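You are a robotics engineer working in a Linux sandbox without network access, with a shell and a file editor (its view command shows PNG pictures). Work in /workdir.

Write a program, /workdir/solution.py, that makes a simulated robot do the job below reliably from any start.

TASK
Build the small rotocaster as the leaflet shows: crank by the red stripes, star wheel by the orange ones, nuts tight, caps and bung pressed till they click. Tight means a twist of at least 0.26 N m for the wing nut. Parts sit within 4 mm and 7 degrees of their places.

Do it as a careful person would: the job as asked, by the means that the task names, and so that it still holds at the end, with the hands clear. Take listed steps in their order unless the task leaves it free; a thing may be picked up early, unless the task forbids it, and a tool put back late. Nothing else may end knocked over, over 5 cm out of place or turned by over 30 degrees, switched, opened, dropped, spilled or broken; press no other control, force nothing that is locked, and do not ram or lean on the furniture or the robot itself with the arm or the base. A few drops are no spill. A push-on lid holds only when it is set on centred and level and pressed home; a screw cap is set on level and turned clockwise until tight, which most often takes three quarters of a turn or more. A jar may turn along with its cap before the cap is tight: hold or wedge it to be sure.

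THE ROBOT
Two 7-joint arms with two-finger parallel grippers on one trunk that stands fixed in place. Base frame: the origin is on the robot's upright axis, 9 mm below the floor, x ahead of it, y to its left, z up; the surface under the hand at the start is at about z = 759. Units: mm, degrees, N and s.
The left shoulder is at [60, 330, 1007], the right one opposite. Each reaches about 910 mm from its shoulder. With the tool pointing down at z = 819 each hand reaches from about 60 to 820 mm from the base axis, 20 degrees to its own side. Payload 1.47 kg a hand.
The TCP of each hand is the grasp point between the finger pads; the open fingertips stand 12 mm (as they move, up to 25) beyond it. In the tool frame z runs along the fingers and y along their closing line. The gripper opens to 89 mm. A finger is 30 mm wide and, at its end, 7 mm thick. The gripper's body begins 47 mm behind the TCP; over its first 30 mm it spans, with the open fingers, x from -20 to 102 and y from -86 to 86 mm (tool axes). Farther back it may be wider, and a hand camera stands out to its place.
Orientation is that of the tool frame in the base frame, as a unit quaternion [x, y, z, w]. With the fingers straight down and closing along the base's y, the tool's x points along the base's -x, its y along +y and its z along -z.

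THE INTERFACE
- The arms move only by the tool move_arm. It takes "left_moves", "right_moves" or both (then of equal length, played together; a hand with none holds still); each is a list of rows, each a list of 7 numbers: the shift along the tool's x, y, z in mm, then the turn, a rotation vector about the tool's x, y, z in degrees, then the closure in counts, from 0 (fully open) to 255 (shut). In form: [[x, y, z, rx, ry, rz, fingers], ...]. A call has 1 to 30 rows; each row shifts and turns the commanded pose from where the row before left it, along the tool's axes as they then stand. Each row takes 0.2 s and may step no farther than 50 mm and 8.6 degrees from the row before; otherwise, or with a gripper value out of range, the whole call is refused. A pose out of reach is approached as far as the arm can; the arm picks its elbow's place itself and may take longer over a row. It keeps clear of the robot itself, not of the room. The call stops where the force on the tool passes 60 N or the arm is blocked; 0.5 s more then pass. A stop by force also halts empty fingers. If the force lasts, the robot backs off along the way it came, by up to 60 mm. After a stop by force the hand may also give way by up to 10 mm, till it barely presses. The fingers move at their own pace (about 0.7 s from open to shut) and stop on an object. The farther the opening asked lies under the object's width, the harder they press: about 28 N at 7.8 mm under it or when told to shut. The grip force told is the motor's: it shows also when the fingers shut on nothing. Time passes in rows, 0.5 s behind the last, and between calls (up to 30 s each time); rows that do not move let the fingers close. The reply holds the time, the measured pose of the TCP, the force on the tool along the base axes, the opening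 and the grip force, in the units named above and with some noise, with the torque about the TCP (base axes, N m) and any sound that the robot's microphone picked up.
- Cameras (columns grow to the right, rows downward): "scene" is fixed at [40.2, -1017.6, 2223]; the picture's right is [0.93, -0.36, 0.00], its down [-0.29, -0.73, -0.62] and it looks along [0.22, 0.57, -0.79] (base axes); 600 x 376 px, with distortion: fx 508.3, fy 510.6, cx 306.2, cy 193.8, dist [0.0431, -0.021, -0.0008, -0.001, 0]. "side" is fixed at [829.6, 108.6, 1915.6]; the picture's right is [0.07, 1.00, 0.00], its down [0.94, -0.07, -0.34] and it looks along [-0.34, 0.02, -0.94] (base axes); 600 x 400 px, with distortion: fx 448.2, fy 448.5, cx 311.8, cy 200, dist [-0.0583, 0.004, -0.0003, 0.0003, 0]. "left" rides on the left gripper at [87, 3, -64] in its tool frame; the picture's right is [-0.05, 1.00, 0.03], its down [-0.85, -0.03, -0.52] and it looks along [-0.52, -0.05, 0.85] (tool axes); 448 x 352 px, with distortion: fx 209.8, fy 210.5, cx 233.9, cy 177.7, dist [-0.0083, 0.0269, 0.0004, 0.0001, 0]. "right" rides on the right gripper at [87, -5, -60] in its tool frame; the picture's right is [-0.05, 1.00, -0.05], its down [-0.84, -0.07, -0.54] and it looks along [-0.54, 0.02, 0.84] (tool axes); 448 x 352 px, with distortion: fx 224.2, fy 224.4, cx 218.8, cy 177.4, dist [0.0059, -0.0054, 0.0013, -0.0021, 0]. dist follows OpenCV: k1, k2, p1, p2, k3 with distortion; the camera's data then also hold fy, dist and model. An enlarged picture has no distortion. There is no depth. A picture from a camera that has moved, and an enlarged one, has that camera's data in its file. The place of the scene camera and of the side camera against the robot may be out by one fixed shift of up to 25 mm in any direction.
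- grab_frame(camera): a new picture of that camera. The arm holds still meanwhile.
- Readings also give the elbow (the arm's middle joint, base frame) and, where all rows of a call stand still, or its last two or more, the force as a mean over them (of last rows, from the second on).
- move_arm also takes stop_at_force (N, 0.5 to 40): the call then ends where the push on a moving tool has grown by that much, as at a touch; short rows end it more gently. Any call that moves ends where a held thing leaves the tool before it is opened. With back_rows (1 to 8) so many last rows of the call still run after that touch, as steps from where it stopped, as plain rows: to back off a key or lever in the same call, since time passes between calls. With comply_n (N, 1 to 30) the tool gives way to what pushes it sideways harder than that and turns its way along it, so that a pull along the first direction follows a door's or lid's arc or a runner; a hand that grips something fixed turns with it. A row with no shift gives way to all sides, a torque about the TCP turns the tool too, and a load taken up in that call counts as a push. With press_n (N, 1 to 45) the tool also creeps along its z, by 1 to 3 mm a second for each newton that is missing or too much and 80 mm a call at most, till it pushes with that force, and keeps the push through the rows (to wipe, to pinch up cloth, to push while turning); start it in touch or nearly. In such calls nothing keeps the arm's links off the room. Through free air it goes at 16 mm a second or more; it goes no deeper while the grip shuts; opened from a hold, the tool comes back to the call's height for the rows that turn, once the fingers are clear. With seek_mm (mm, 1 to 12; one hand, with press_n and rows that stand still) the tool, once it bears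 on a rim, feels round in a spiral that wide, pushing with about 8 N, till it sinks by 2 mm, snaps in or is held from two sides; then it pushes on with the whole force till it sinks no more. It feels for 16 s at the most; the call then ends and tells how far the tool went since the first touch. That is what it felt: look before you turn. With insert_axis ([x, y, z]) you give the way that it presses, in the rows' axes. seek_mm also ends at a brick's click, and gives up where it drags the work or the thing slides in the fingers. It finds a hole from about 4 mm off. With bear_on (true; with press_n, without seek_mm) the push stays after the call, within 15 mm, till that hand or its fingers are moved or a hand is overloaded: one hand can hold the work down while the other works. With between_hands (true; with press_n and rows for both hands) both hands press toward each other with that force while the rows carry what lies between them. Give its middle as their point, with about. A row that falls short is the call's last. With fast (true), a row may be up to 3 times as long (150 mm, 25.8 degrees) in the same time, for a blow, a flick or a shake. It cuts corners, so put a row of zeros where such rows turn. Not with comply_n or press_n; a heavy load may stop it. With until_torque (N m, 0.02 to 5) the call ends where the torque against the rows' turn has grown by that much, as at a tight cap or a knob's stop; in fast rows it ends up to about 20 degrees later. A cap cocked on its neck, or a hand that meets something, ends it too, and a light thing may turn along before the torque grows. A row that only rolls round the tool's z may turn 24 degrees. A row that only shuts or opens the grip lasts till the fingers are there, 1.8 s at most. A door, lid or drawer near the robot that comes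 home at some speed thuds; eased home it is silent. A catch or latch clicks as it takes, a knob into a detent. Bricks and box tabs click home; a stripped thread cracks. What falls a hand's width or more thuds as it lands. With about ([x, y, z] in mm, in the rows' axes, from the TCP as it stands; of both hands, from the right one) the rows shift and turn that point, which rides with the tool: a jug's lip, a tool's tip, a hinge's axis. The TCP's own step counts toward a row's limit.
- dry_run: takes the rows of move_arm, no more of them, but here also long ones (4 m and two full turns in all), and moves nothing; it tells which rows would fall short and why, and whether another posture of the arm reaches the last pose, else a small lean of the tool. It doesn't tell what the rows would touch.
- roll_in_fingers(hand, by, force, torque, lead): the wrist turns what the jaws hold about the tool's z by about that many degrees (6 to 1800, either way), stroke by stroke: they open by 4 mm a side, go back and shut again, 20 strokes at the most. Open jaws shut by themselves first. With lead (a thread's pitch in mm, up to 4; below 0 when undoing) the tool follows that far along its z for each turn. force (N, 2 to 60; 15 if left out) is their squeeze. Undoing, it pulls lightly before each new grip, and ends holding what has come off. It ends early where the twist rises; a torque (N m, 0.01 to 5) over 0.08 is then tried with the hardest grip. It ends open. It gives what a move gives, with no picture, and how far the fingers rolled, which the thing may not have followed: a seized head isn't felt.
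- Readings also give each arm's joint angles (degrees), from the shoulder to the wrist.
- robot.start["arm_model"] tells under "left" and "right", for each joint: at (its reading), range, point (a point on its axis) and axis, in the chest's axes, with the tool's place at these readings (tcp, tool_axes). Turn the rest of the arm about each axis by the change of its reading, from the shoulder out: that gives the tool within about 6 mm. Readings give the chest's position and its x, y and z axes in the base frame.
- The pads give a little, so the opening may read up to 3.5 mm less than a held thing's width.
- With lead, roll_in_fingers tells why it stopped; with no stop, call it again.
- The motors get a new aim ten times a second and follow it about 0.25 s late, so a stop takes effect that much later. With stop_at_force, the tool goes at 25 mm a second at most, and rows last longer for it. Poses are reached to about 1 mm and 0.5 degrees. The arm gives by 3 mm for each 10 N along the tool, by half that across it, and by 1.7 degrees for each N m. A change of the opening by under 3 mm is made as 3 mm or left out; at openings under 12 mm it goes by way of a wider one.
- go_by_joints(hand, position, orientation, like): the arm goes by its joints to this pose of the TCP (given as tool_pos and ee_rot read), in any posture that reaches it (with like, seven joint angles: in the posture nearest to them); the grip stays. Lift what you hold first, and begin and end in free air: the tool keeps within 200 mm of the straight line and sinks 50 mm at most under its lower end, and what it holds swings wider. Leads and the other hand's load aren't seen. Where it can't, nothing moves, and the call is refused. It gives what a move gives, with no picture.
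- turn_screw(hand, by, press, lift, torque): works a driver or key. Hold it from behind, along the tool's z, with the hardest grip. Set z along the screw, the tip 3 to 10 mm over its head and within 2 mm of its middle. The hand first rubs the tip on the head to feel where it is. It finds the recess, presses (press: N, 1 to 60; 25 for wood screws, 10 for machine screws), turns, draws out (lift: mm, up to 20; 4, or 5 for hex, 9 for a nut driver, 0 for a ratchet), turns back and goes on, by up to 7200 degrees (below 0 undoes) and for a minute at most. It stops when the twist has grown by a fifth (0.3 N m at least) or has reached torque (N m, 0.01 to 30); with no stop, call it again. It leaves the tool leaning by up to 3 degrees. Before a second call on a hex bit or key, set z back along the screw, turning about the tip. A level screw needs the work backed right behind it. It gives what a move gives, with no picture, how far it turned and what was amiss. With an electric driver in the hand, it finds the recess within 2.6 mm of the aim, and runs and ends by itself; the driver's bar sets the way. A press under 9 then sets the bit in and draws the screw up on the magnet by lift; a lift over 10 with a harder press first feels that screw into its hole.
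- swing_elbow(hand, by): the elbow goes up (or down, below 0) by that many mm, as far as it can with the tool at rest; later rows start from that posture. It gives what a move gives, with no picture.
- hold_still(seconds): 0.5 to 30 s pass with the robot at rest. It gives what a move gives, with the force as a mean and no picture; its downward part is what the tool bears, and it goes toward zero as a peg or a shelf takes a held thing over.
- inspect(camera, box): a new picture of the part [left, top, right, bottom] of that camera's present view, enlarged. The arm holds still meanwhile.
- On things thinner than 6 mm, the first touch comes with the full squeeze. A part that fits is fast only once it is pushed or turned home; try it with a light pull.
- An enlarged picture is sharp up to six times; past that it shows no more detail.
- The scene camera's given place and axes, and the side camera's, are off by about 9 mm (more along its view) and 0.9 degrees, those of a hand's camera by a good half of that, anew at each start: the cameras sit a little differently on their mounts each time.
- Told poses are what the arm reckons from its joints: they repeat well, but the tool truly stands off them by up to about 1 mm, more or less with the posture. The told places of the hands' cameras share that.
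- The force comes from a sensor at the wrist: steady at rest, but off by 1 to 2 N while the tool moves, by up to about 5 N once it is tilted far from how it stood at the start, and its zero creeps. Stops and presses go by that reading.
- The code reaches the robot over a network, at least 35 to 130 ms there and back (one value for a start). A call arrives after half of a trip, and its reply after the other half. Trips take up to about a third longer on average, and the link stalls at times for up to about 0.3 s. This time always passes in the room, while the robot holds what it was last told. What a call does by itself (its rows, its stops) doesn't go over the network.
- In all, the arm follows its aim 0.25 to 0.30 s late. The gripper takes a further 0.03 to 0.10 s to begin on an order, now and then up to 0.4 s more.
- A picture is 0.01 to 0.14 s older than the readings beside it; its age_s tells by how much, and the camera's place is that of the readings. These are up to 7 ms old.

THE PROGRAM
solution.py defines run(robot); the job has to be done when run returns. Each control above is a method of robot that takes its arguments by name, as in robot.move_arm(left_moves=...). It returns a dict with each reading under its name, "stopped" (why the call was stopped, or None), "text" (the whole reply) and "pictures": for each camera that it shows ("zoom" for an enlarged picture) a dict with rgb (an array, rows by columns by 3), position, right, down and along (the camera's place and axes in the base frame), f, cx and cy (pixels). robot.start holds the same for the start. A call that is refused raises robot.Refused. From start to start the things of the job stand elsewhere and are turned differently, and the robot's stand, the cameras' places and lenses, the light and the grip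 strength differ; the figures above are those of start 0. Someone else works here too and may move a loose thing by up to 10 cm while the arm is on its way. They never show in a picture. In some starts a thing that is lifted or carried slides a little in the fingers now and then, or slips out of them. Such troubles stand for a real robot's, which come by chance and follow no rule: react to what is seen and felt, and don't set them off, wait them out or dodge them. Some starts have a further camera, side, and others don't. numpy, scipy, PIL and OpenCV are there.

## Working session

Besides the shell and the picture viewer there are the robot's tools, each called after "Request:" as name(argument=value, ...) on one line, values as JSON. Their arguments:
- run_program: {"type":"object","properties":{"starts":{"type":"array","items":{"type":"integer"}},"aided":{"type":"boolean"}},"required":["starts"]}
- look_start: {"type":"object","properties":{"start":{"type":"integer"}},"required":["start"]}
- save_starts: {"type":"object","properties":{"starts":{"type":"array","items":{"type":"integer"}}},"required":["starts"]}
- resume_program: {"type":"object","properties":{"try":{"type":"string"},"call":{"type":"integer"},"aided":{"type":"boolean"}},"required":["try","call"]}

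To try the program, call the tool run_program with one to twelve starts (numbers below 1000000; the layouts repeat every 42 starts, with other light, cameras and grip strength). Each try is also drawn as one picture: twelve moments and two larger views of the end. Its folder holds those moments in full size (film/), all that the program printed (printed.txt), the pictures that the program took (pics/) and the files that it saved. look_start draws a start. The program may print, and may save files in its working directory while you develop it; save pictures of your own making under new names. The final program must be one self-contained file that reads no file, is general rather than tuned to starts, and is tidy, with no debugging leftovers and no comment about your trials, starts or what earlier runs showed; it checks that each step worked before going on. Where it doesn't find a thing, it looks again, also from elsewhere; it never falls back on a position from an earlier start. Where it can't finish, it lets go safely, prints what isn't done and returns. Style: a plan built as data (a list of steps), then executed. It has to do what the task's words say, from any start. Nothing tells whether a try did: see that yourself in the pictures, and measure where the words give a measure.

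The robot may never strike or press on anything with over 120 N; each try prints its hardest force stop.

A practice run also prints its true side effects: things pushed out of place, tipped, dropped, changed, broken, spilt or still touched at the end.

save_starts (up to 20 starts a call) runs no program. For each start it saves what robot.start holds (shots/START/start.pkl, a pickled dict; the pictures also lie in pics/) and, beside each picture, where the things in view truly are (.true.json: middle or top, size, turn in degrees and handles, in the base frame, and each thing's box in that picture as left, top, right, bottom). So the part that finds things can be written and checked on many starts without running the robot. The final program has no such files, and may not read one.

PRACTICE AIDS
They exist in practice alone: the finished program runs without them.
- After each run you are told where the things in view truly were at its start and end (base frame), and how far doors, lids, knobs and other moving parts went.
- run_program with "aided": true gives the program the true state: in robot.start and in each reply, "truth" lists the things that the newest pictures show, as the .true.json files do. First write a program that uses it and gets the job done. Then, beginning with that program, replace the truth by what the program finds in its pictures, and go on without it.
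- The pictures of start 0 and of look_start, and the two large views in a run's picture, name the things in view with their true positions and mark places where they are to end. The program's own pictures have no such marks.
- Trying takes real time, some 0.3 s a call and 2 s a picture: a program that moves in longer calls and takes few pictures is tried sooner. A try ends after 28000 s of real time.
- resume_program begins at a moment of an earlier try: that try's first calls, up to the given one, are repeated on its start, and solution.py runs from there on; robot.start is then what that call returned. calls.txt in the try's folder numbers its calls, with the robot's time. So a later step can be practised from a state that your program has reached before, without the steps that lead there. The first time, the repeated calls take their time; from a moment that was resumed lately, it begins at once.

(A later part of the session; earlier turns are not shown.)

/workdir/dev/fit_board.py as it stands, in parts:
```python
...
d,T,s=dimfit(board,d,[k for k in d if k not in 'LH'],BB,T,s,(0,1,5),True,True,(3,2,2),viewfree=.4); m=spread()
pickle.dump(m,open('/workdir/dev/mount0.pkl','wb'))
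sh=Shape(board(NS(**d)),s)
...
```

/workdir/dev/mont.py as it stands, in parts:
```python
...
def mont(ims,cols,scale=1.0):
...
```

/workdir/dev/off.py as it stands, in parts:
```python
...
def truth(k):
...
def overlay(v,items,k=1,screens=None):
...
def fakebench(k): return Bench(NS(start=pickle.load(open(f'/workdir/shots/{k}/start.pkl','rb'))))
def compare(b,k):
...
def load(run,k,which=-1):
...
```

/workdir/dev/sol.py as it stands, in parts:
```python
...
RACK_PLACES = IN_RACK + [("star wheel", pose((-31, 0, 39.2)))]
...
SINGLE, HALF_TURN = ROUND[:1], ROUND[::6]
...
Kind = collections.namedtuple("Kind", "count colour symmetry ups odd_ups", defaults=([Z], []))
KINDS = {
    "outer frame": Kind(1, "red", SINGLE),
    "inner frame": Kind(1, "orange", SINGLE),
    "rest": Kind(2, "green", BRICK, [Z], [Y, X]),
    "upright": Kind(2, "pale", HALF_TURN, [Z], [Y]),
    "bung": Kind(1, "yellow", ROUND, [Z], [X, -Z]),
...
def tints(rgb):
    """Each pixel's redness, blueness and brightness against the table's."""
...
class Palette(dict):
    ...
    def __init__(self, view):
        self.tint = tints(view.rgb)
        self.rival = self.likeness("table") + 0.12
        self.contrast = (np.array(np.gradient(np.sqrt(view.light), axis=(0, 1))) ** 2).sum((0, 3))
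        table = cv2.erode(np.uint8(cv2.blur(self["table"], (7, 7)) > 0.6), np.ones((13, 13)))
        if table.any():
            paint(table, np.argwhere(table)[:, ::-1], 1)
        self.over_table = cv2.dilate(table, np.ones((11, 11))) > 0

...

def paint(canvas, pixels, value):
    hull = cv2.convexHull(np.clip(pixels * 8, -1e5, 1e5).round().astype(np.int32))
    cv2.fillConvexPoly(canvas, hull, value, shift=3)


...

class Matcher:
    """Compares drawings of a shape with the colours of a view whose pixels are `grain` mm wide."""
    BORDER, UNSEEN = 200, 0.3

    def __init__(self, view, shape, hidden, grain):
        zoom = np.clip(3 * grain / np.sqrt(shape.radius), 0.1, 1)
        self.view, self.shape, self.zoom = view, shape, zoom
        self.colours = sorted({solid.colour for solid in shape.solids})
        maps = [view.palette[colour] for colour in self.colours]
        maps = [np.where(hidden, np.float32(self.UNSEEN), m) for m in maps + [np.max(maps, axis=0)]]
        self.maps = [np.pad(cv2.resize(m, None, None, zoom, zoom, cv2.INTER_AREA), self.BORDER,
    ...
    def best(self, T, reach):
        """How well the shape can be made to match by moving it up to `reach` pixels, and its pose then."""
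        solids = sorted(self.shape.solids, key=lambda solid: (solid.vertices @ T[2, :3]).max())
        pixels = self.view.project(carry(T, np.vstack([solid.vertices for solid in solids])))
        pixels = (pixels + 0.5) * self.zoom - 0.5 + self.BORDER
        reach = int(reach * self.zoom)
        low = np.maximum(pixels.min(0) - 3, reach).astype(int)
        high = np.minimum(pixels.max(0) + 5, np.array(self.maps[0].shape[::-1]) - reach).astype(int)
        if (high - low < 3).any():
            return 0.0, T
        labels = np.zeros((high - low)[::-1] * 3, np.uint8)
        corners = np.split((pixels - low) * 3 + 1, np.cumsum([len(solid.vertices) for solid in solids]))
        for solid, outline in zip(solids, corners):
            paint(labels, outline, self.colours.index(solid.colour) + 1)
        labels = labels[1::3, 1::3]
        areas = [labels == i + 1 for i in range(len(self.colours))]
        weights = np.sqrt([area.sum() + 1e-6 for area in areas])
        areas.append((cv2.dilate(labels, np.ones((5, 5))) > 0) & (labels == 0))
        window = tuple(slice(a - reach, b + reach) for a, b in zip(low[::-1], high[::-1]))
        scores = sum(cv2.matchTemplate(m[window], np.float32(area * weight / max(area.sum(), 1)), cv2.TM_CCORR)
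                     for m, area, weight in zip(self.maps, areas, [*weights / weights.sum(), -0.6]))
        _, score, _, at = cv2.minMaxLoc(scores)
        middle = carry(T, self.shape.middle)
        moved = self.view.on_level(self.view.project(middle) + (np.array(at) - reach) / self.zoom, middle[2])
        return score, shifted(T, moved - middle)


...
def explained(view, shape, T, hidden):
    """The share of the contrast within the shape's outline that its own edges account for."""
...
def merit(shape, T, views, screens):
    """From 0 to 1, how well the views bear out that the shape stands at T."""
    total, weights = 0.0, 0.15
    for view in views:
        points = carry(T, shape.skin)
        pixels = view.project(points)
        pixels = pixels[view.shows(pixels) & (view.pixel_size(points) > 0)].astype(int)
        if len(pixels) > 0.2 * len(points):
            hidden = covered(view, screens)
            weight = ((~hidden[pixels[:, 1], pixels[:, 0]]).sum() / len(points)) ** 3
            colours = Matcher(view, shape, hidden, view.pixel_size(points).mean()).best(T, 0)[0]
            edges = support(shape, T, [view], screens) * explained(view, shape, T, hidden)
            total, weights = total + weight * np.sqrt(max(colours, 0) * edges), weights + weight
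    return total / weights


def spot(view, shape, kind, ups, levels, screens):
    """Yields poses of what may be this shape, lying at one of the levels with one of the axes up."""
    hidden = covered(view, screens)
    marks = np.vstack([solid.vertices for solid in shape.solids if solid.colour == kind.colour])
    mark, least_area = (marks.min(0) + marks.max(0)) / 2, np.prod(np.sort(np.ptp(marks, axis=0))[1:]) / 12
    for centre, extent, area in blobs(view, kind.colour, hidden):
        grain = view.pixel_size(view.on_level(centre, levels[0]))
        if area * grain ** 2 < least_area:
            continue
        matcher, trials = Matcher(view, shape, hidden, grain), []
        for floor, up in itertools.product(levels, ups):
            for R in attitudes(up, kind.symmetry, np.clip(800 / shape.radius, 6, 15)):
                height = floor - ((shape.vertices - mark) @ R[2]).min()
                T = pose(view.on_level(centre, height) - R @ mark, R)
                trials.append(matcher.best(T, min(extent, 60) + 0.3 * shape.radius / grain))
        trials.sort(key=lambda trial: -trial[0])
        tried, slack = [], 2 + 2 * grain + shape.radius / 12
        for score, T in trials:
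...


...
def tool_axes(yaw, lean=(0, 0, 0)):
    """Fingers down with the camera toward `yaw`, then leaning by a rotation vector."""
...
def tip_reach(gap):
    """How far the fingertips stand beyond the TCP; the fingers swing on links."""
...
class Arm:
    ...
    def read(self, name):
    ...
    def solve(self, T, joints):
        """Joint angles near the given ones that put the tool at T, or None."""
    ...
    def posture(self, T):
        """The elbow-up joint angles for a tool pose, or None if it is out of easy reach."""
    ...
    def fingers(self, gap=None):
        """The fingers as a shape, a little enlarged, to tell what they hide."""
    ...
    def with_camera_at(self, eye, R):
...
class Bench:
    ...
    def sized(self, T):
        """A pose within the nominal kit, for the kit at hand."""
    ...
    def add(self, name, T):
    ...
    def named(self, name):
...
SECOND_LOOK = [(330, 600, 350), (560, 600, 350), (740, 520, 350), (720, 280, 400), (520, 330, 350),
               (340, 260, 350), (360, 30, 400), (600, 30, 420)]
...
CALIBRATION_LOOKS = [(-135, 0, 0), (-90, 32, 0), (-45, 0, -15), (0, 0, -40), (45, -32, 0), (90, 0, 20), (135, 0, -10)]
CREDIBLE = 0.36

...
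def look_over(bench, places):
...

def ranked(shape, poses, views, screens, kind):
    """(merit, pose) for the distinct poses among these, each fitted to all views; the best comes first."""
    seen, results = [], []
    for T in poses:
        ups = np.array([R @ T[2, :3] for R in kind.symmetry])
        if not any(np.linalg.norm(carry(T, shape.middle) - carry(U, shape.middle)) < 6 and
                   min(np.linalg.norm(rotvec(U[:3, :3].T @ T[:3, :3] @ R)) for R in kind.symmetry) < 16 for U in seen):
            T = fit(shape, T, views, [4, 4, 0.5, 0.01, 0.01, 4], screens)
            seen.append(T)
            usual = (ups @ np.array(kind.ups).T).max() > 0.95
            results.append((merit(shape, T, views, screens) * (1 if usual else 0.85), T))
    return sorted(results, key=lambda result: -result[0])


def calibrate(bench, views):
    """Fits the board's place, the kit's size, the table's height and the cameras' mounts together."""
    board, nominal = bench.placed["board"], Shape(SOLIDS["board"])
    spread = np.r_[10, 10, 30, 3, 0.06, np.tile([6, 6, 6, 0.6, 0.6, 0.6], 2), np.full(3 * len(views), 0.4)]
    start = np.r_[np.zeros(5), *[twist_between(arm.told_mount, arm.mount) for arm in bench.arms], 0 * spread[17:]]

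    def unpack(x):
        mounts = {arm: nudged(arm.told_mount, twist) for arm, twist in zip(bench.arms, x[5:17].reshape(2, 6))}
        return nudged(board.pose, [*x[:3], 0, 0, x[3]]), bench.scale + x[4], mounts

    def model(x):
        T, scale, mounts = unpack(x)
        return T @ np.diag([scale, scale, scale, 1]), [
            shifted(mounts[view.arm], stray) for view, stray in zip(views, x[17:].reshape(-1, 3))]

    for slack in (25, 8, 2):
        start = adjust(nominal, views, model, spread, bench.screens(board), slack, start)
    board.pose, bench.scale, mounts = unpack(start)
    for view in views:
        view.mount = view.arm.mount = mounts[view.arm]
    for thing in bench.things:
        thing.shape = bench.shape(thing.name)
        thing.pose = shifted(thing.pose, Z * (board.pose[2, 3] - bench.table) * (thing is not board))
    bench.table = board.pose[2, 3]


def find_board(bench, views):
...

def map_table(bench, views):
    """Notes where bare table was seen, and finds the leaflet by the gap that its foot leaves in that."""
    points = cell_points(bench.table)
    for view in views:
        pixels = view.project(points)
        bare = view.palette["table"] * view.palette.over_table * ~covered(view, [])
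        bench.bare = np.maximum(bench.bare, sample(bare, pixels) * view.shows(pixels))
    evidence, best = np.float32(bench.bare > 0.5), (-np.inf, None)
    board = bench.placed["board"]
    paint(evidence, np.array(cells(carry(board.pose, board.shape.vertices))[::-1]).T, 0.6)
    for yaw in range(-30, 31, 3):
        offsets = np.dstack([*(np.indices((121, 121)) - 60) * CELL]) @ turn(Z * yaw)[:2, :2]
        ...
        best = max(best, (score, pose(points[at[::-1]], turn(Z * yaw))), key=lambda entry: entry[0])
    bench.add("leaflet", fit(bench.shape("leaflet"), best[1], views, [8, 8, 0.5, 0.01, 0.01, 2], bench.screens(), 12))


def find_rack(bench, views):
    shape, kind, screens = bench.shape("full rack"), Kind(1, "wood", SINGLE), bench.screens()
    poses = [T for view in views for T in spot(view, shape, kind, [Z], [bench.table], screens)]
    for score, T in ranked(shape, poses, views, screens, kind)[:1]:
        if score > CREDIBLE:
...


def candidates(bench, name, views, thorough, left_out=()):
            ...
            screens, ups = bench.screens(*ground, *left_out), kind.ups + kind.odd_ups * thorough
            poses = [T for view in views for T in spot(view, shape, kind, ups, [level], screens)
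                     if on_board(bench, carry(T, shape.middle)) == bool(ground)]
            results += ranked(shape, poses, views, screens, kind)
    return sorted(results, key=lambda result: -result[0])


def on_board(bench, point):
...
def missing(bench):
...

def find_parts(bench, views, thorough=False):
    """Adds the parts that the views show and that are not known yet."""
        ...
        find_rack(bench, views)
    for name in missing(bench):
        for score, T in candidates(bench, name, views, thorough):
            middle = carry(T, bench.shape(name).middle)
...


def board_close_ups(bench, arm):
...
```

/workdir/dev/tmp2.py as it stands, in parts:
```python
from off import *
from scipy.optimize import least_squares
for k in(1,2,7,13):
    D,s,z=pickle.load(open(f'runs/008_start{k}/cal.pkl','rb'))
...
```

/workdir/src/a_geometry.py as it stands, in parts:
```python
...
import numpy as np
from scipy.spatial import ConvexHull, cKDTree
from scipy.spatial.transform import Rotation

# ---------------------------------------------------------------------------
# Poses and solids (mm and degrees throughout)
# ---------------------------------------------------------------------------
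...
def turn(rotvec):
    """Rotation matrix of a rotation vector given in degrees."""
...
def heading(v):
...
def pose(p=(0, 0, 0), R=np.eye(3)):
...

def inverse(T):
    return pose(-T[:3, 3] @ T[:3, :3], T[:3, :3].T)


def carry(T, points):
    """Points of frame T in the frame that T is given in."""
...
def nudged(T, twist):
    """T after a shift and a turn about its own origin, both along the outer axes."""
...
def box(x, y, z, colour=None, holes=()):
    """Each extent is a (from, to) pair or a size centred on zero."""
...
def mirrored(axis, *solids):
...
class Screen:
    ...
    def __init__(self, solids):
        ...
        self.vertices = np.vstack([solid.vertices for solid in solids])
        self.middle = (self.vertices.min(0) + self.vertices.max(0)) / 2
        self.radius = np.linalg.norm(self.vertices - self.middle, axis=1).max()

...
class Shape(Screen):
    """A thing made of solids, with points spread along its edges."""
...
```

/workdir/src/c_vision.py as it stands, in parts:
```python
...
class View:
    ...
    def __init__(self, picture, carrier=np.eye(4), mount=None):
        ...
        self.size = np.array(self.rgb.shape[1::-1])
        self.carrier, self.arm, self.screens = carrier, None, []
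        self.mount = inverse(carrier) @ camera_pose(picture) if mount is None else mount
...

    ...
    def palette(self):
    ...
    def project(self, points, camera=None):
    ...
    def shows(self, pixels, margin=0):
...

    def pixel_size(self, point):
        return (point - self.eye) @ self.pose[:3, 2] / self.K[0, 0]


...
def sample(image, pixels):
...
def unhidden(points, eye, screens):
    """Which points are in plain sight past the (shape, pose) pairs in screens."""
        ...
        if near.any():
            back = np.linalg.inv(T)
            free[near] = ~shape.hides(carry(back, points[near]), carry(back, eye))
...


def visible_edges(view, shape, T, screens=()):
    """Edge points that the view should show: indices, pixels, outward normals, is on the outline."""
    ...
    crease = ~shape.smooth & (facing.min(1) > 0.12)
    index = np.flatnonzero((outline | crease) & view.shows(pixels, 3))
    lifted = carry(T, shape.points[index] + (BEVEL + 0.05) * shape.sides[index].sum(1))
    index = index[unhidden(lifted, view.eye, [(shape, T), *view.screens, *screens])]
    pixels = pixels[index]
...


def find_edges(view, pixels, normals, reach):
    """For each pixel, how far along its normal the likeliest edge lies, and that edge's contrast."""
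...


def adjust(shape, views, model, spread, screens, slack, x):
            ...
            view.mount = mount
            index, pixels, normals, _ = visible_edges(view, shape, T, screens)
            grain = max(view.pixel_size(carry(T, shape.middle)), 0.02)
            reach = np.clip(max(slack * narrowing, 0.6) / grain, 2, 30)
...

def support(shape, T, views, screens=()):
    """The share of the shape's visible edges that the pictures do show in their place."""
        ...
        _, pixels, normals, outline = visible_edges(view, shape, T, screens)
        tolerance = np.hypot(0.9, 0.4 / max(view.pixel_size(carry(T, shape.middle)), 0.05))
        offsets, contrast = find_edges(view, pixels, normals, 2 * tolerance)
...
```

View /workdir/pics/a.png

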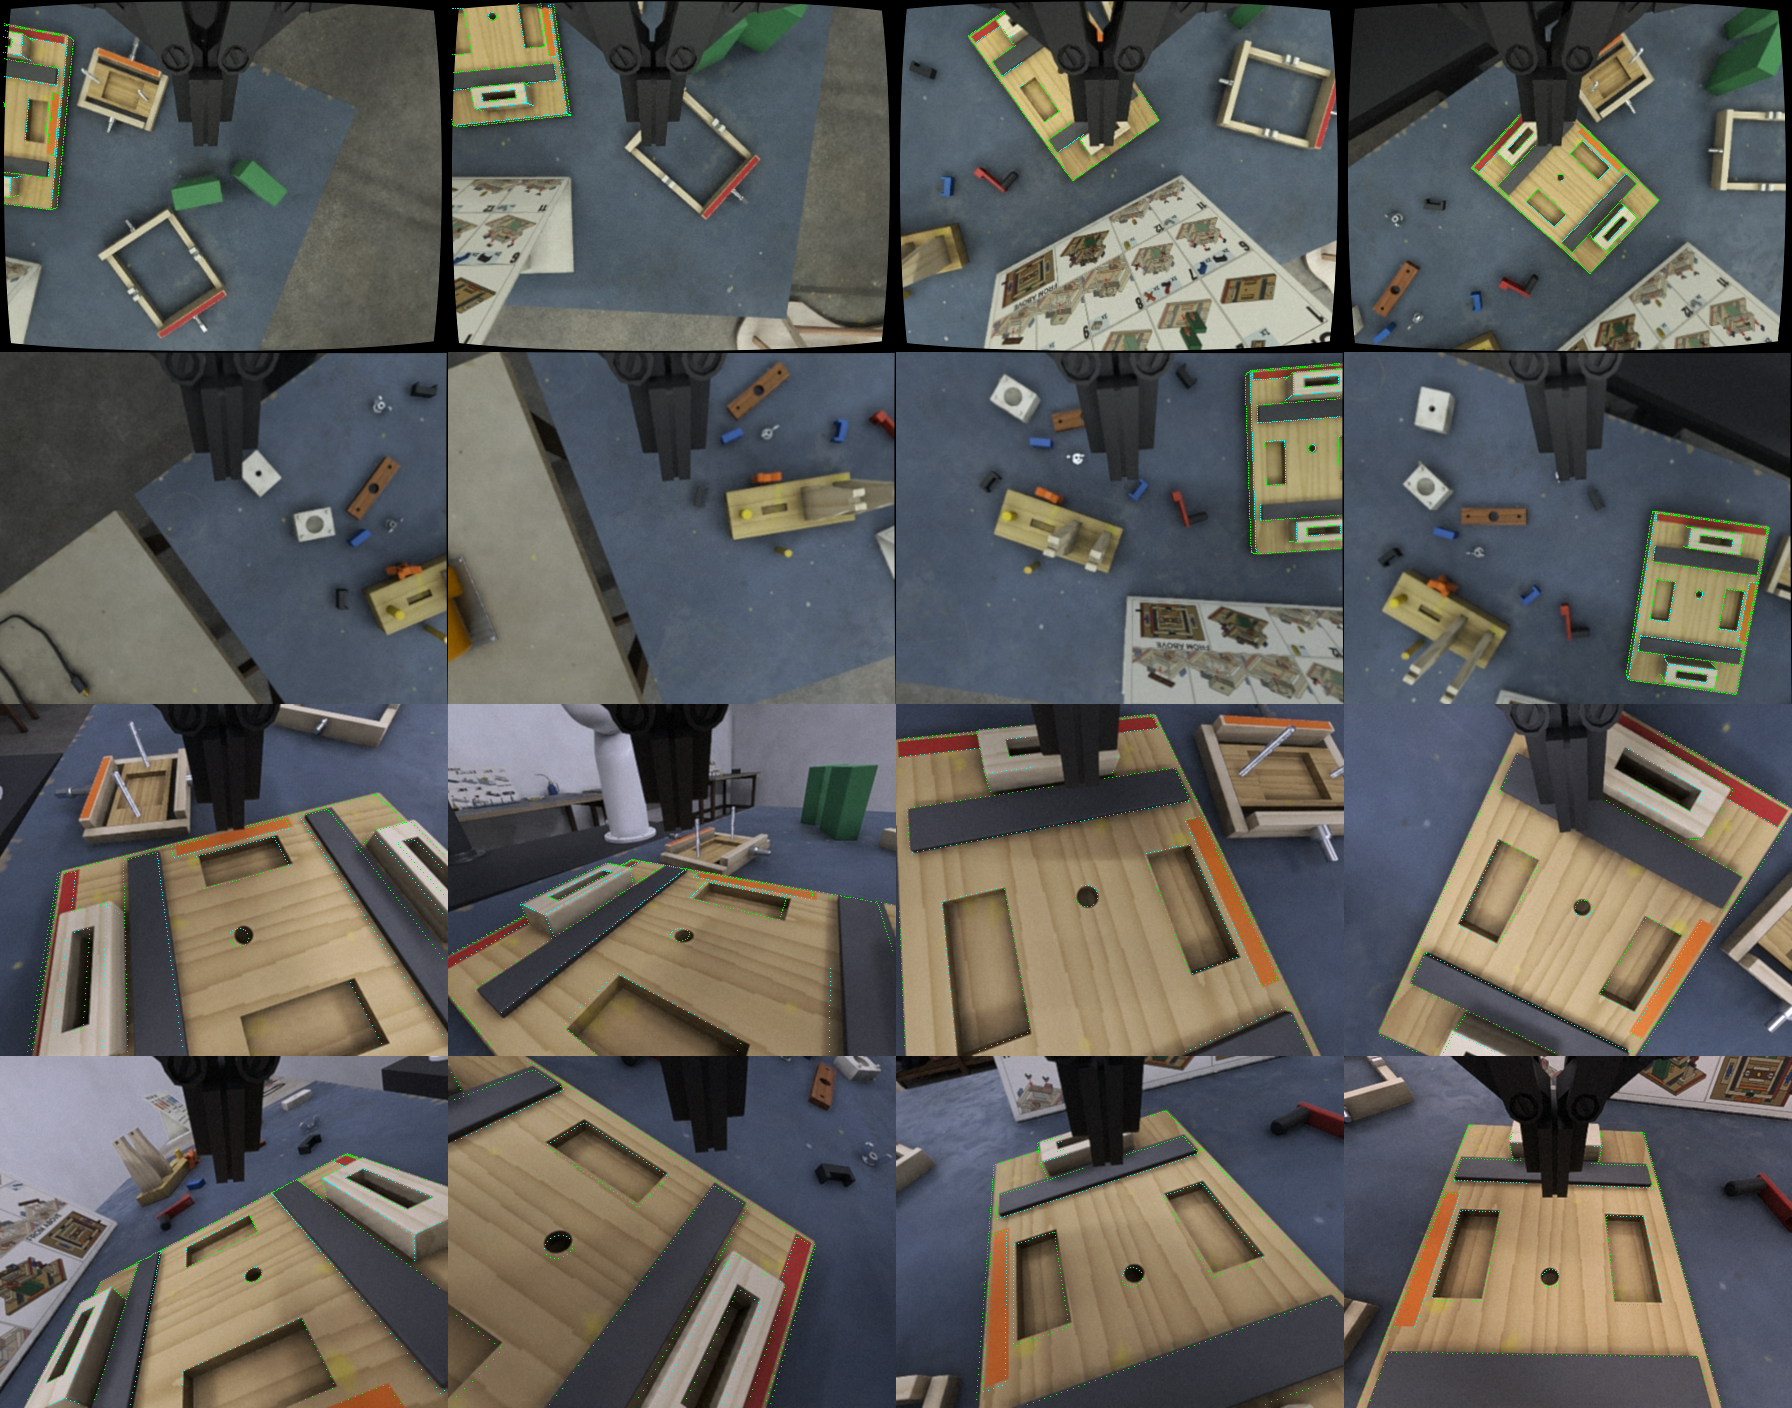

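```bash
cd /workdir && python3 - <<'E'
p='/workdir/src/c_vision.py'; t=open(p).read()
a=t.index("def find_edges("); b=t.index("def support(")
t=t[:a]+'''def edge_profiles(view, pixels, normals, steps):
    """How strong an edge lies at each inner step along the normals: in light, and in grey levels."""
    along = normals[:, None, None, ::-1] * [1, -1] * np.array([-2.5, -1, 1, 2.5])[:, None, None]
    strips = sample(view.light, pixels[:, None, None] + along + normals[:, None, None] * steps[:, None])
    one, other = (strips[:, 0] + strips[:, 1]) / 2, (strips[:, 2] + strips[:, 3]) / 2
    agreement = np.einsum("nsc,nsc->ns", one[:, 2:] - one[:, :-2], other[:, 2:] - other[:, :-2])
    contrast = np.sqrt(np.maximum(agreement, 0))
    return contrast, contrast / (2 * np.sqrt((one + other)[:, 1:-1] @ np.full(3, 1 / 6)))


def find_edges(view, pixels, normals, reach):
    """For each pixel, how far along its normal the likeliest edge lies, and that edge's contrast."""
    if not len(pixels):
        return np.zeros((2, 0))
    steps = np.arange(-int(reach) - 2, int(reach) + 3)
    contrast, levels = edge_profiles(view, pixels, normals, steps)
    before, here, after = contrast[:, :-2], contrast[:, 1:-1], contrast[:, 2:]
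    steps, levels = steps[2:-2], ((here >= before) & (here > after)) * levels[:, 1:-1]
    rows, best = np.arange(len(pixels)), (levels / (levels + 12) * np.exp(-(steps / reach) ** 2)).argmax(1)
    before, here, after = before[rows, best], here[rows, best], after[rows, best]
    fine = np.clip((after - before) / np.maximum(2 * (2 * here - before - after), 1e-6), -0.5, 0.5)
    return steps[best] + fine, levels[rows, best]


def edge_motions(view, shape, T, frame, screens, most):
    """Visible edge pixels, their normals, and how far each moves per mm or degree that the frame moves."""
    index, pixels, normals, _ = visible_edges(view, shape, T, screens, most)
    points, axes = carry(T, shape.points[index]), frame[:3, :3].T[:, None]
    moves = np.concatenate([axes + 0 * points, np.radians(np.cross(axes, points - frame[:3, 3]))])
    return pixels, normals, ((view.project(points + moves * 1e-3) - pixels) * normals).sum(-1).T * 1e3


def rough_step(shape, T, views, frame, spread, screens, slack):
    """The move, in units of the spread, that brings the most edges onto edges up to `slack` mm away."""
    profiles, motions, half = [], [], 24
    for view in views:
        pixels, normals, motion = edge_motions(view, shape, T, frame, screens, 60 + 150 // len(views))
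        if len(pixels):
            stride = max(slack / view.grain(carry(T, shape.middle)) / half, 0.6)
            levels = edge_profiles(view, pixels, normals, np.arange(-half - 1, half + 2) * stride)[1]
            profiles.append(levels / (levels + 12))
            motions.append(motion * spread / stride)
    best, random = np.zeros((1, 6)), np.random.default_rng(0)
    for width, blur in ((1, 4), (0.5, 3), (0.3, 2), (0.17, 1), (0.1, 1), (0.05, 0)) if profiles else ():
        wide = cv2.blur(cv2.dilate(np.vstack(profiles), np.ones((1, blur | 1))), (2 * blur + 1, 1))
        trials = np.vstack([best, np.resize(best, (500, 6)) + random.normal(0, 0.6 * width, (500, 6))])
        at = np.clip(trials @ np.vstack(motions).T + half + 0.5, 0, 2 * half).astype(int)
        scores = wide[np.arange(len(wide)), at].mean(1) - 0.008 * (trials ** 2).sum(1)
        best = trials[np.argsort(-scores)[:15]]
    return best[0]


def fit(shape, T, views, spread, screens=(), slack=0.0, axes=np.eye(3), pivot=None):
    """The pose near T at which the shape's edges lie best on those in the pictures.

    spread tells how far it may be shifted along the axes and turned about them round the pivot;
    slack, in mm, how far to search for edges that may be more than a millimetre off.
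    """
    frame = pose(carry(T, shape.middle) if pivot is None else pivot, axes)
    within, spread = inverse(frame) @ T, np.array(spread, float)
    views = [view for view in views if view.shows(view.project(carry(T, shape.skin))).any()]
    x = rough_step(shape, T, views, frame, spread, screens, slack) if slack else np.zeros(6)
    for reach in (1.5 + slack / 10, 1 + slack / 30, 0.6, None):
        moved = frame @ nudged(np.eye(4), x * spread)
        T = moved @ within
        if reach is None or not views:
            return T
        rows = []
        for view in views:
            pixels, normals, motion = edge_motions(view, shape, T, moved, screens, 400)
            grain = view.grain(carry(T, shape.middle))
            noise, pixel_reach = np.hypot(0.35, 0.15 / grain), np.clip(reach / grain, 2, 20)
            offsets, contrast = find_edges(view, pixels, normals, pixel_reach)
            weights = np.clip((contrast - 2) / 10, 0, 1) * min(1, 40 / (len(pixels) + 1)) / noise ** 2
            rows.append(np.c_[motion * spread, offsets, weights, np.tile([2 * noise, pixel_reach], (len(pixels), 1))])
        J, (offsets, weights, finest, widest) = np.vstack(rows)[:, :6], np.vstack(rows)[:, 6:].T
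        step = np.zeros(6)
        for k in range(1, 9):
            w = weights / (1 + ((J @ step - offsets) / np.maximum(finest, widest / k)) ** 2) ** 2
            step = np.linalg.solve(J.T @ (J * w[:, None]) + np.eye(6), J.T @ (w * offsets) - x)
        x = x + step


def on_table(slack, turning=5):
    """The spread of a thing that may have been pushed about, but lies as it lay."""
    return [slack, slack, 0.5, 0.01, 0.01, turning]


'''+t[b:]
t=t.replace("def visible_edges(view, shape, T, screens=()):","def visible_edges(view, shape, T, screens=(), most=10000):")
t=t.replace('''view.shows(pixels, 3))
''','''view.shows(pixels, 3))
    index = index[::len(index) // most + 1]
''')
t=t.replace("np.linalg.inv(T)","inverse(T)")
t=t.replace('''    def pixel_size(self, point):
        return (point - self.eye) @ self.pose[:3, 2] / self.K[0, 0]
''','''    def grain(self, point):
        """How many mm a pixel covers at this point."""
        return max((point - self.eye) @ self.pose[:3, 2], 40) / self.K[0, 0]
''')
t=t.replace("0.4 / max(view.pixel_size(carry(T, shape.middle)), 0.05))","0.4 / view.grain(carry(T, shape.middle)))").replace("visible_edges(view, shape, T, screens)\n        tolerance","visible_edges(view, shape, T, screens, 400)\n        tolerance")
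t=t.replace("self.carrier, self.arm, self.screens = carrier, None, []","self.carrier, self.arm, self.screens, self.outlines = carrier, None, [], {}")
open(p,'w').write(t)

p='/workdir/src/cc_spotting.py'; t=open(p).read()
a=t.index("def paint("); b=t.index("class Matcher")
t=t[:a]+'''def hull(pixels):
    return cv2.convexHull(np.rint(pixels * 8).astype(np.int32))


def paint(canvas, pixels, value):
    cv2.fillConvexPoly(canvas, hull(pixels), value, shift=3)


def covered(view, screens):
    """The pixels that show any of the screens."""
    canvas = np.zeros(view.size[::-1], np.uint8)
    for shape, T in screens:
        key = (shape, T.tobytes(), view.mount.tobytes())
        if key not in view.outlines:
            pixels = np.clip(view.project(carry(T, shape.vertices)), -5000, 5000)
            ahead = (carry(T, shape.vertices) - view.eye) @ view.pose[:3, 2] > 0
            view.outlines[key] = [hull(pixels[span]) for span in shape.spans if ahead[span].any()]
        for outline in view.outlines[key]:
            cv2.fillConvexPoly(canvas, outline, 1, shift=3)
    return cv2.dilate(canvas, np.ones((5, 5))) > 0


def blind(view, screens):
    """The pixels in which nothing new can be seen."""
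    return covered(view, [*view.screens, *screens]) | view.palette.blank


'''+t[b:]
t=t.replace("hidden = covered(view, screens)","hidden = blind(view, screens)")
t=t.replace("        self.tint = tints(view.rgb)\n","        self.tint, self.blank = tints(view.rgb), view.rgb.max(-1) == 0\n")
t=t.replace("view.pixel_size(carry(T, shape.middle))","view.grain(carry(T, shape.middle))").replace(" & (view.pixel_size(points) > 0)","").replace("view.pixel_size(points).mean()","view.grain(points.mean(0))").replace("view.pixel_size(","view.grain(")
t=t.replace('''        solids = sorted(self.shape.solids, key=lambda solid: (solid.vertices @ T[2, :3]).max())
        pixels = self.view.project(carry(T, np.vstack([solid.vertices for solid in solids])))
        pixels = (pixels + 0.5) * self.zoom - 0.5 + self.BORDER
''','''        points = carry(T, self.shape.vertices)
        pixels = (np.clip(self.view.project(points), -5000, 5000) + 0.5) * self.zoom - 0.5 + self.BORDER
''').replace('''        corners = np.split((pixels - low) * 3 + 1, np.cumsum([len(solid.vertices) for solid in solids]))
        for solid, outline in zip(solids, corners):
            paint(labels, outline, self.colours.index(solid.colour) + 1)
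''','''        corners = (pixels - low) * 3 + 1
        for i in np.argsort(np.maximum.reduceat(points[:, 2], [span.start for span in self.shape.spans])):
            paint(labels, corners[self.shape.spans[i]], self.colours.index(self.shape.solids[i].colour) + 1)
''').replace("BORDER, UNSEEN = 200, 0.3","BORDER, UNSEEN = 100, 0.3")
a=t.index("        trials.sort(key")
t=t[:a]+'''        least = max(0.2, max(score for score, _ in trials) - 0.15)
        yield from (trial for trial in trials if trial[0] > least)


def distinct(trials, shape, kind, most):
    """The poses of the best (score, pose) trials, leaving out near repeats and crowds at one place."""
    kept = []
    for _, T in sorted(trials, key=lambda trial: -trial[0]):
        near = [U for U in kept if np.linalg.norm(carry(T, shape.middle) - carry(U, shape.middle)) < shape.radius / 2]
        alike = any(np.trace(U[:3, :3].T @ T[:3, :3] @ R) > 2.8 for U in near for R in kind.symmetry)
        if len(kept) < most and len(near) < 4 and not alike:
            kept.append(T)
    return kept
'''
t=t.replace('"""Yields poses of what','"""Yields (score, pose) for what')
open(p,'w').write(t)

p='/workdir/src/a_geometry.py'; t=open(p).read()
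t=t.replace('''        self.middle = (self.vertices.min(0) + self.vertices.max(0)) / 2
''','''        ends = np.cumsum([len(solid.vertices) for solid in solids])
        self.spans = [slice(end - len(solid.vertices), end) for solid, end in zip(solids, ends)]
        self.middle = (self.vertices.min(0) + self.vertices.max(0)) / 2
''').replace("from scipy.spatial import ConvexHull, cKDTree","from scipy.optimize import least_squares\nfrom scipy.spatial import cKDTree").replace("import Rotation\n","import Rotation\n\ncv2.setNumThreads(1)\n")
open(p,'w').write(t)

p='/workdir/src/f_survey.py'; t=open(p).read()
a=t.index("def ranked("); b=t.index("def map_table")
t=t[:a]+'''def ranked(shape, poses, views, screens, kind):
    """(merit, pose) for each of the poses once it is fitted to all views; the best comes first."""
    results, slack = [], 5 + shape.radius / 12
    for T in poses:
        T = fit(shape, T, views, on_table(0.6 * slack, min(10, 400 / shape.radius)), screens, slack)
        usual = max(T[2, :3] @ R @ up for R in kind.symmetry for up in kind.ups) > 0.95
        results.append((merit(shape, T, views, screens) * (1 if usual else 0.85), T))
    return sorted(results, key=lambda result: -result[0])


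def calibrate(bench, views):
    """Fits the board's place, the kit's size, the table's height and the cameras' mounts together."""
    board, sightings = bench.placed["board"], []
    for view in views:
        T, screens = board.pose, bench.screens(board)
        for slack in (25, 8):
            T = fit(board.shape, T, [view], np.array([1, 1, 1, 0.1, 0.1, 0.1]) * slack / 2.5, screens, slack)
        points = board.shape.points[visible_edges(view, board.shape, T, screens)[0]]
        if len(points) > 350 and support(board.shape, T, [view], screens) > 0.68:
            sightings.append((view, points[::30] / bench.scale, view.project(carry(T, points[::30]))))
    spread = np.r_[20, 20, 20, 5, 0.1, np.tile([5, 5, 6, 0.5, 0.5, 0.5], 2)]

    def unpack(x):
        x = x * spread
        mounts = {arm: nudged(arm.told_mount, twist) for arm, twist in zip(bench.arms, x[5:].reshape(2, 6))}
        return nudged(board.pose, [*x[:3], 0, 0, x[3]]), bench.scale + x[4], mounts

    def misses(x):
        T, scale, mounts = unpack(x)
        return np.concatenate([x / 4] + [
            (view.project(carry(T, points * scale), view.carrier @ mounts[view.arm]) - pixels).ravel()
            * view.grain(board.middle) / (0.2 + 0.001 * np.linalg.norm(view.eye - board.middle))
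            for view, points, pixels in sightings])

    board.pose, bench.scale, mounts = unpack(least_squares(misses, 0 * spread, loss="soft_l1").x)
    board.shape, bench.table = bench.shape("board"), board.pose[2, 3]
    for view in views:
        view.mount = view.arm.mount = mounts[view.arm]


def find_board(bench, views):
    """Finds the board while neither its size nor the table's height is known."""
    shape, kind, best = bench.shape("board"), Kind(1, "red", SINGLE), (0.25, None, None)
    for view in sorted(views, key=lambda view: -(view.palette["wood"] * view.palette.over_table).sum())[:4]:
        for T in distinct(spot(view, shape, kind, [Z], [bench.table], []), shape, kind, 3):
            for slack in (25, 10):
                T = fit(shape, T, [view], [slack / 2, slack / 2, slack, 0.5, 0.5, 2], slack=slack)
            best = max(best, (merit(shape, T, [view], []), T, view.eye), key=lambda entry: entry[0])
    _, T, eye = best
    if T is not None:
        bench.scale = (eye[2] - bench.table) / (eye[2] - T[2, 3])
        T = pose(eye + (T[:3, 3] - eye) * bench.scale, turn(Z * heading(T[:3, 0])))
        bench.placed["board"] = bench.add("board", T)
        calibrate(bench, views)
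    return T is not None


'''+t[b:]
t=t.replace("~covered(view, [])","~blind(view, [])").replace("[8, 8, 0.5, 0.01, 0.01, 2], bench.screens(), 12","on_table(8, 2), bench.screens(), 15")
t=t.replace("poses = [T for view in views for T in spot(view, shape, kind, [Z], [bench.table], screens)]\n    for score, T in ranked(shape, poses,","trials = [trial for view in views for trial in spot(view, shape, kind, [Z], [bench.table], screens)]\n    for score, T in ranked(shape, distinct(trials, shape, kind, 4),")
t=t.replace('''            poses = [T for view in views for T in spot(view, shape, kind, ups, [level], screens)
                     if on_board(bench, carry(T, shape.middle)) == bool(ground)]
            results += ranked(shape, poses, views, screens, kind)''','''            trials = [(score, T) for view in views for score, T in spot(view, shape, kind, ups, [level], screens)
                      if on_board(bench, carry(T, shape.middle)) == bool(ground)]
            results += ranked(shape, distinct(trials, shape, kind, 4 * kind.count + 3), views, screens, kind)''')
t=t.replace("def find_parts(bench, views, thorough=False):","def find_parts(bench, views, names, thorough=False):").replace("    for name in missing(bench):\n        for score","    for name in names:\n        for score")
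a=t.index("    map_table(bench, views)\n    find_parts")
t=t[:a]+'''    map_table(bench, views)
    find_parts(bench, views, TALL_PARTS)
    close_ups = [view for arm in bench.arms[::-1] for view in board_close_ups(bench, arm)]
    for _ in range(2):
        calibrate(bench, views + close_ups)
    del bench.things[1:]
    map_table(bench, views)
    find_parts(bench, views, KINDS)
    if missing(bench):
        find_parts(bench, views + look_over(bench, SECOND_LOOK), missing(bench), thorough=True)
'''
t=t.replace("CREDIBLE = 0.36",'TALL_PARTS = ["inner frame", "rest", "upright"]\nCREDIBLE = 0.36')
open(p,'w').write(t)
E
python3 dev/build.py
cat > dev/sv.py <<'E'
from off import *
import cProfile,pstats
def go(k,run=9):
    _,L=load(run,k); b=fakebench(k); V=L[:22]
    for v in V: v.arm=b.arms[v.side=='right']; v.mount=v.arm.mount
    W=V[:8]; t=time.time(); find_board(b,W); s0=(b.scale,b.table); t1=time.time(); calibrate(b,V); calibrate(b,V); t2=time.time(); map_table(b,W); find_parts(b,W,KINDS)
    compare(b,k); e=[]
    for v in L[-3::2]:
        v.mount=b.arms[v.side=='right'].mount; v.screens=[]; g=v.gap/2; tip=tip_reach(v.gap)
        sh=Shape(mirrored('y',box(31.8,(g+2,g+7),(tip-41,tip)),box(30,(g,g+2),(tip-40,tip-1))))
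        T=fit(sh,v.carrier,[v],[2,2,.01,.01,.01,.01],slack=3,axes=v.carrier[:3,:3]); e.append((inverse(v.carrier)@T)[:2,3])
    print('    ',np.array(s0),truth(k)[0]['size'][0]/339.8,truth(k)[0]['foot_top_z'],np.array(e).ravel(),'t',round(t1-t),round(t2-t1),round(time.time()-t2))
    return b,W
if __name__=='__main__':
    pr=cProfile.Profile(); pr.enable()
    for k in map(int,sys.argv[1:]): go(k)
    pr.disable(); pstats.Stats(pr).sort_stats('cumtime').print_stats('sol.py',22)
E
python3 dev/sv.py 0 1 3 4 5 13 | cut -c1-400 | sed 's/\/workdir\/dev\///'
```

```text
0 0.931 759.0 [] board:.00/1 leaflet:.00 rack:.00 outer f:.64/1 inner f:.46/0 rest:.64/1 rest:.64/1 upright:.56/1 upright:.49/0 bung:.60 batten:.69/0 crank:.62/1 star wh:.62/0 upper m:.64/0 lower m:.67/1 peg:.59/0 blue ca:.67/1 blue ca:.64/0 black c:.65/398 black c:.61/0 wing nu:.56 wing nu:.50
     [  0.93 765.04] 0.9329017068864037 [759.0, 799.0] [ 0.02  0.08 -0.92  0.05] t 4 3 19
1 1.074 757.1 ['peg'] board:.00/1 leaflet:.00 rack:.00 outer f:.63/0 inner f:.53/1 rest:.61/1 rest:.50/0 upright:.55/1 upright:.54/1 bung:.51 batten:.49/0 crank:.55/1 star wh:.38/1 upper m:.61/1 lower m:.60/1 blue ca:.68/1 blue ca:.67/86 black c:.68/1 black c:.59/1 wing nu:.42 wing nu:.38
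     [  1.08 759.32] 1.0771041789287816 [757.0, 803.0] [-0.03 -0.05  0.31  0.23] t 4 3 17
3 0.932 743.7 ['rest'] board:.00/0 leaflet:.00 rack:.00 outer f:.65/1 inner f:.66/1 rest:.77/1 upright:.57/0 upright:.47/0 bung:.63 batten:.69/1 crank:.58/1 star wh:.56/0 upper m:.69/0 lower m:.59/1 peg:.55/1 blue ca:.67/96 blue ca:.57/2 black c:.67/0 black c:.65/1 wing nu:.42 wing nu:.41
     [  0.93 743.43] 0.9329017068864037 [744.0, 784.0] [ 0.39 -0.38 -0.19  0.25] t 5 2 20
4 0.973 754.9 [] board:.00/0 leaflet:.00 rack:.00 outer f:.56/0 inner f:.58/1 rest:.70/1 rest:.68/1 upright:.59/1 upright:.56/0 bung:.54 batten:.70/0 crank:.48/0 star wh:.56/1 upper m:.66/1 lower m:.62/0 peg:.65/0 blue ca:.72/1 blue ca:.70/0 black c:.70/357 black c:.70/0 wing nu:.42 wing nu:.40
     [  0.98 766.54] 0.974102413184226 [755.0, 797.0] [0.69 0.02 0.56 0.46] t 2 2 23
5 0.966 753.2 ['crank', 'star wheel', 'lower mould'] board:.00/1 leaflet:.00 rack:.00 outer f:.59/0 inner f:.61/0 rest:.74/0 rest:.61/0 upright:.57/1 upright:.52/1 bung:.47 batten:.68/1 upper m:.72/0 peg:.55/1 blue ca:.68/0 blue ca:.63/1 black c:.63/0 black c:.62/268 wing nu:.46 wing nu:.42
     [  0.97 747.82] 0.9682165979988228 [753.0, 795.0] [ 0.3   0.09  1.34 -0.04] t 3 2 13
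13 1.035 747.0 [] board:.00/1 leaflet:.00 rack:.00 outer f:.66/0 inner f:.57/0 rest:.82/1 rest:.53/3 upright:.58/1 upright:.56/1 bung:.61 batten:.72/1 crank:.60/1 star wh:.60/1 upper m:.70/0 lower m:.68/1 peg:.60/2 blue ca:.67/175 blue ca:.64/1 black c:.69/0 black c:.68/0 wing nu:.49 wing nu:.48
     [  1.04 757.2 ] 1.038846380223661 [747.0, 792.0] [ 0.07  0.06  0.66 -0.16] t 4 3 20
         53345030 function calls (53332934 primitive calls) in 150.440 seconds

   Ordered by: cumulative time
   List reduced from 578 to 105 due to restriction <'sol.py'>
   List reduced from 105 to 22 due to restriction <22>

   ncalls  tottime  percall  cumtime  percall filename:lineno(function)
        6    0.006    0.001  109.801   18.300 sol.py:1222(find_parts)
       84    0.075    0.001   87.605    1.043 sol.py:1197(candidates)
    10890    0.512    0.000   75.609    0.007 sol.py:700(spot)
    35211    2.901    0.000   71.874    0.002 sol.py:630(best)
   149901    1.266    0.000   60.345    0.000 sol.py:648(<genexpr>)
      161    0.012    0.000   48.536    0.301 sol.py:1111(ranked)
     1187    1.134    0.001   45.260    0.038 sol.py:485(fit)
    16081    1.947    0.000   39.851    0.002 sol.py:410(visible_edges)
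    11460    0.498    0.000   30.950    0.003 sol.py:457(edge_motions)
    16081    1.484    0.000   30.876    0.002 sol.py:398(unhidden)
        6    0.001    0.000   22.804    3.801 sol.py:1151(find_board)
        6    0.007    0.001   22.183    3.697 sol.py:1189(find_rack)
      512    0.101    0.000   18.103    0.035 sol.py:684(merit)
       18    0.017    0.001   17.824    0.990 sol.py:1121(calibrate)
    29167    0.194    0.000   17.725    0.001 sol.py:190(hides)
   144083    3.213    0.000   17.122    0.000 sol.py:128(hides)
      101    0.150    0.001   16.914    0.167 sol.py:719(distinct)
     1187    4.128    0.003   14.775    0.012 sol.py:465(rough_step)
     2293    0.123    0.000    7.284    0.003 sol.py:521(support)
     3221    1.356    0.000    5.677    0.002 sol.py:621(__init__)
     2016    1.051    0.001    5.631    0.003 sol.py:672(explained)
    12588    2.979    0.000    4.968    0.000 sol.py:433(edge_profiles)
```

```bash
cd /workdir && cat > dev/tmp.py <<'E'
from off import *
ims=[]
for k in(1,5,0,4):
    b,V=load(9,k); r=b.named('rack')[0]; sh=b.shape('star wheel'); W=V[22:30] if k!=4 else V[4:8]
    b.things=[t for t in b.things if t.name!='star wheel']
    r.pose=fit(b.shape('full rack'),r.pose,W,on_table(10),slack=20)
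    T0=r.pose@b.sized(RACK_PLACES[-1][1]); T=fit(sh,T0,W,on_table(3),b.screens(),6)
    print(k,(inverse(r.pose)@T)[:3,3]/b.scale,round(merit(sh,T,W,b.screens(r)),2),round(support(sh,T,W,b.screens()),2))
    for v in W:
        c=v.project(T[:3,3])
        if v.shows(c,30) and k in(1,5):
            h=blind(v,b.screens(r)); print('   ',np.array([Matcher(v,sh,h,v.grain(T[:3,3])).best(T,0)[0],support(sh,T,[v],b.screens()),explained(v,sh,T,h)]))
            x,y=c.astype(int); ims.append(overlay(v,[(sh,T)],4,b.screens())[::-1,::-1][4*y-120:4*y+120,4*x-120:4*x+120]); ims.append(cv2.resize(np.uint8(v.palette['orange']*250)[y-30:y+30,x-30:x+30],(240,240)))
cv2.imwrite('pics/a.png',mont(ims[:12],6))
# coverage
b=fakebench(2); a=b.arms[1]; P=np.array([[x,y,750] for x in range(260,861,30) for y in range(-700,60,30)],float)
rng=np.random.default_rng(0); C=[]
fing=Arm.fingers(None,0)
for x,y,roll in itertools.product(range(300,701,50),range(50,651,75),(-90,-45,0,45,90)):
    eye=np.array([x,-y,1190.]); T=a.with_camera_at(eye,turn(Z*(heading(eye-a.shoulder)-roll))@tool_axes(0,Y*-30)); j=a.posture(T)
    w=T[:3,3]-247*T[:3,2]-a.shoulder
    if j is None or a.slack(j)<10 or np.hypot(*w[:2])<200: continue
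    v=a.lens; v.carrier=T; q=np.array([v.shows(v.project(P+d),8)&unhidden(P+d,eye,[(fing,T)]) for d in ([30,30,0],[-30,30,20],[30,-30,20],[-30,-30,0])]).all(0)*(440/np.linalg.norm(P-eye,axis=1))**4
    C.append(((x,y,roll),q))
Q=np.array([q for _,q in C])
def val(ix): s=np.sort(Q[ix],0); return (np.sqrt(s[-1])+.35*np.sqrt(s[-2])).mean()-2*(s[-1]==0).mean()
for n in(4,5):
    ix=list(rng.integers(len(C),size=n))
    for it in range(4*n): ix[it%n]=max(range(len(C)),key=lambda i:val(ix[:it%n]+[i]+ix[it%n+1:]))
    s=np.sort(Q[ix],0); print([C[i][0] for i in ix],s[-1].min(),s[-1].mean(),(s[-2]>0).mean())
E
python3 dev/tmp.py
```

```text
1 [-33.49  -1.36  39.31] 0.18 0.59
5 [-37.09   3.82  39.35] 0.0 0.68
    [0.15 0.68 0.93]
0 [-33.97   6.38  39.2 ] 0.01 0.62
4 [-28.89   5.04  39.3 ] 0.23 0.38
[(600, 50, -45), (700, 425, -45), (450, 275, 0), (450, 500, 90)] 0.0 0.7617323803894709 0.6923076923076923
[(600, 125, -90), (550, 425, -90), (600, 575, 45), (500, 125, -45), (350, 500, -45)] 0.3889531798381325 0.7711628690960151 0.9194139194139194
```

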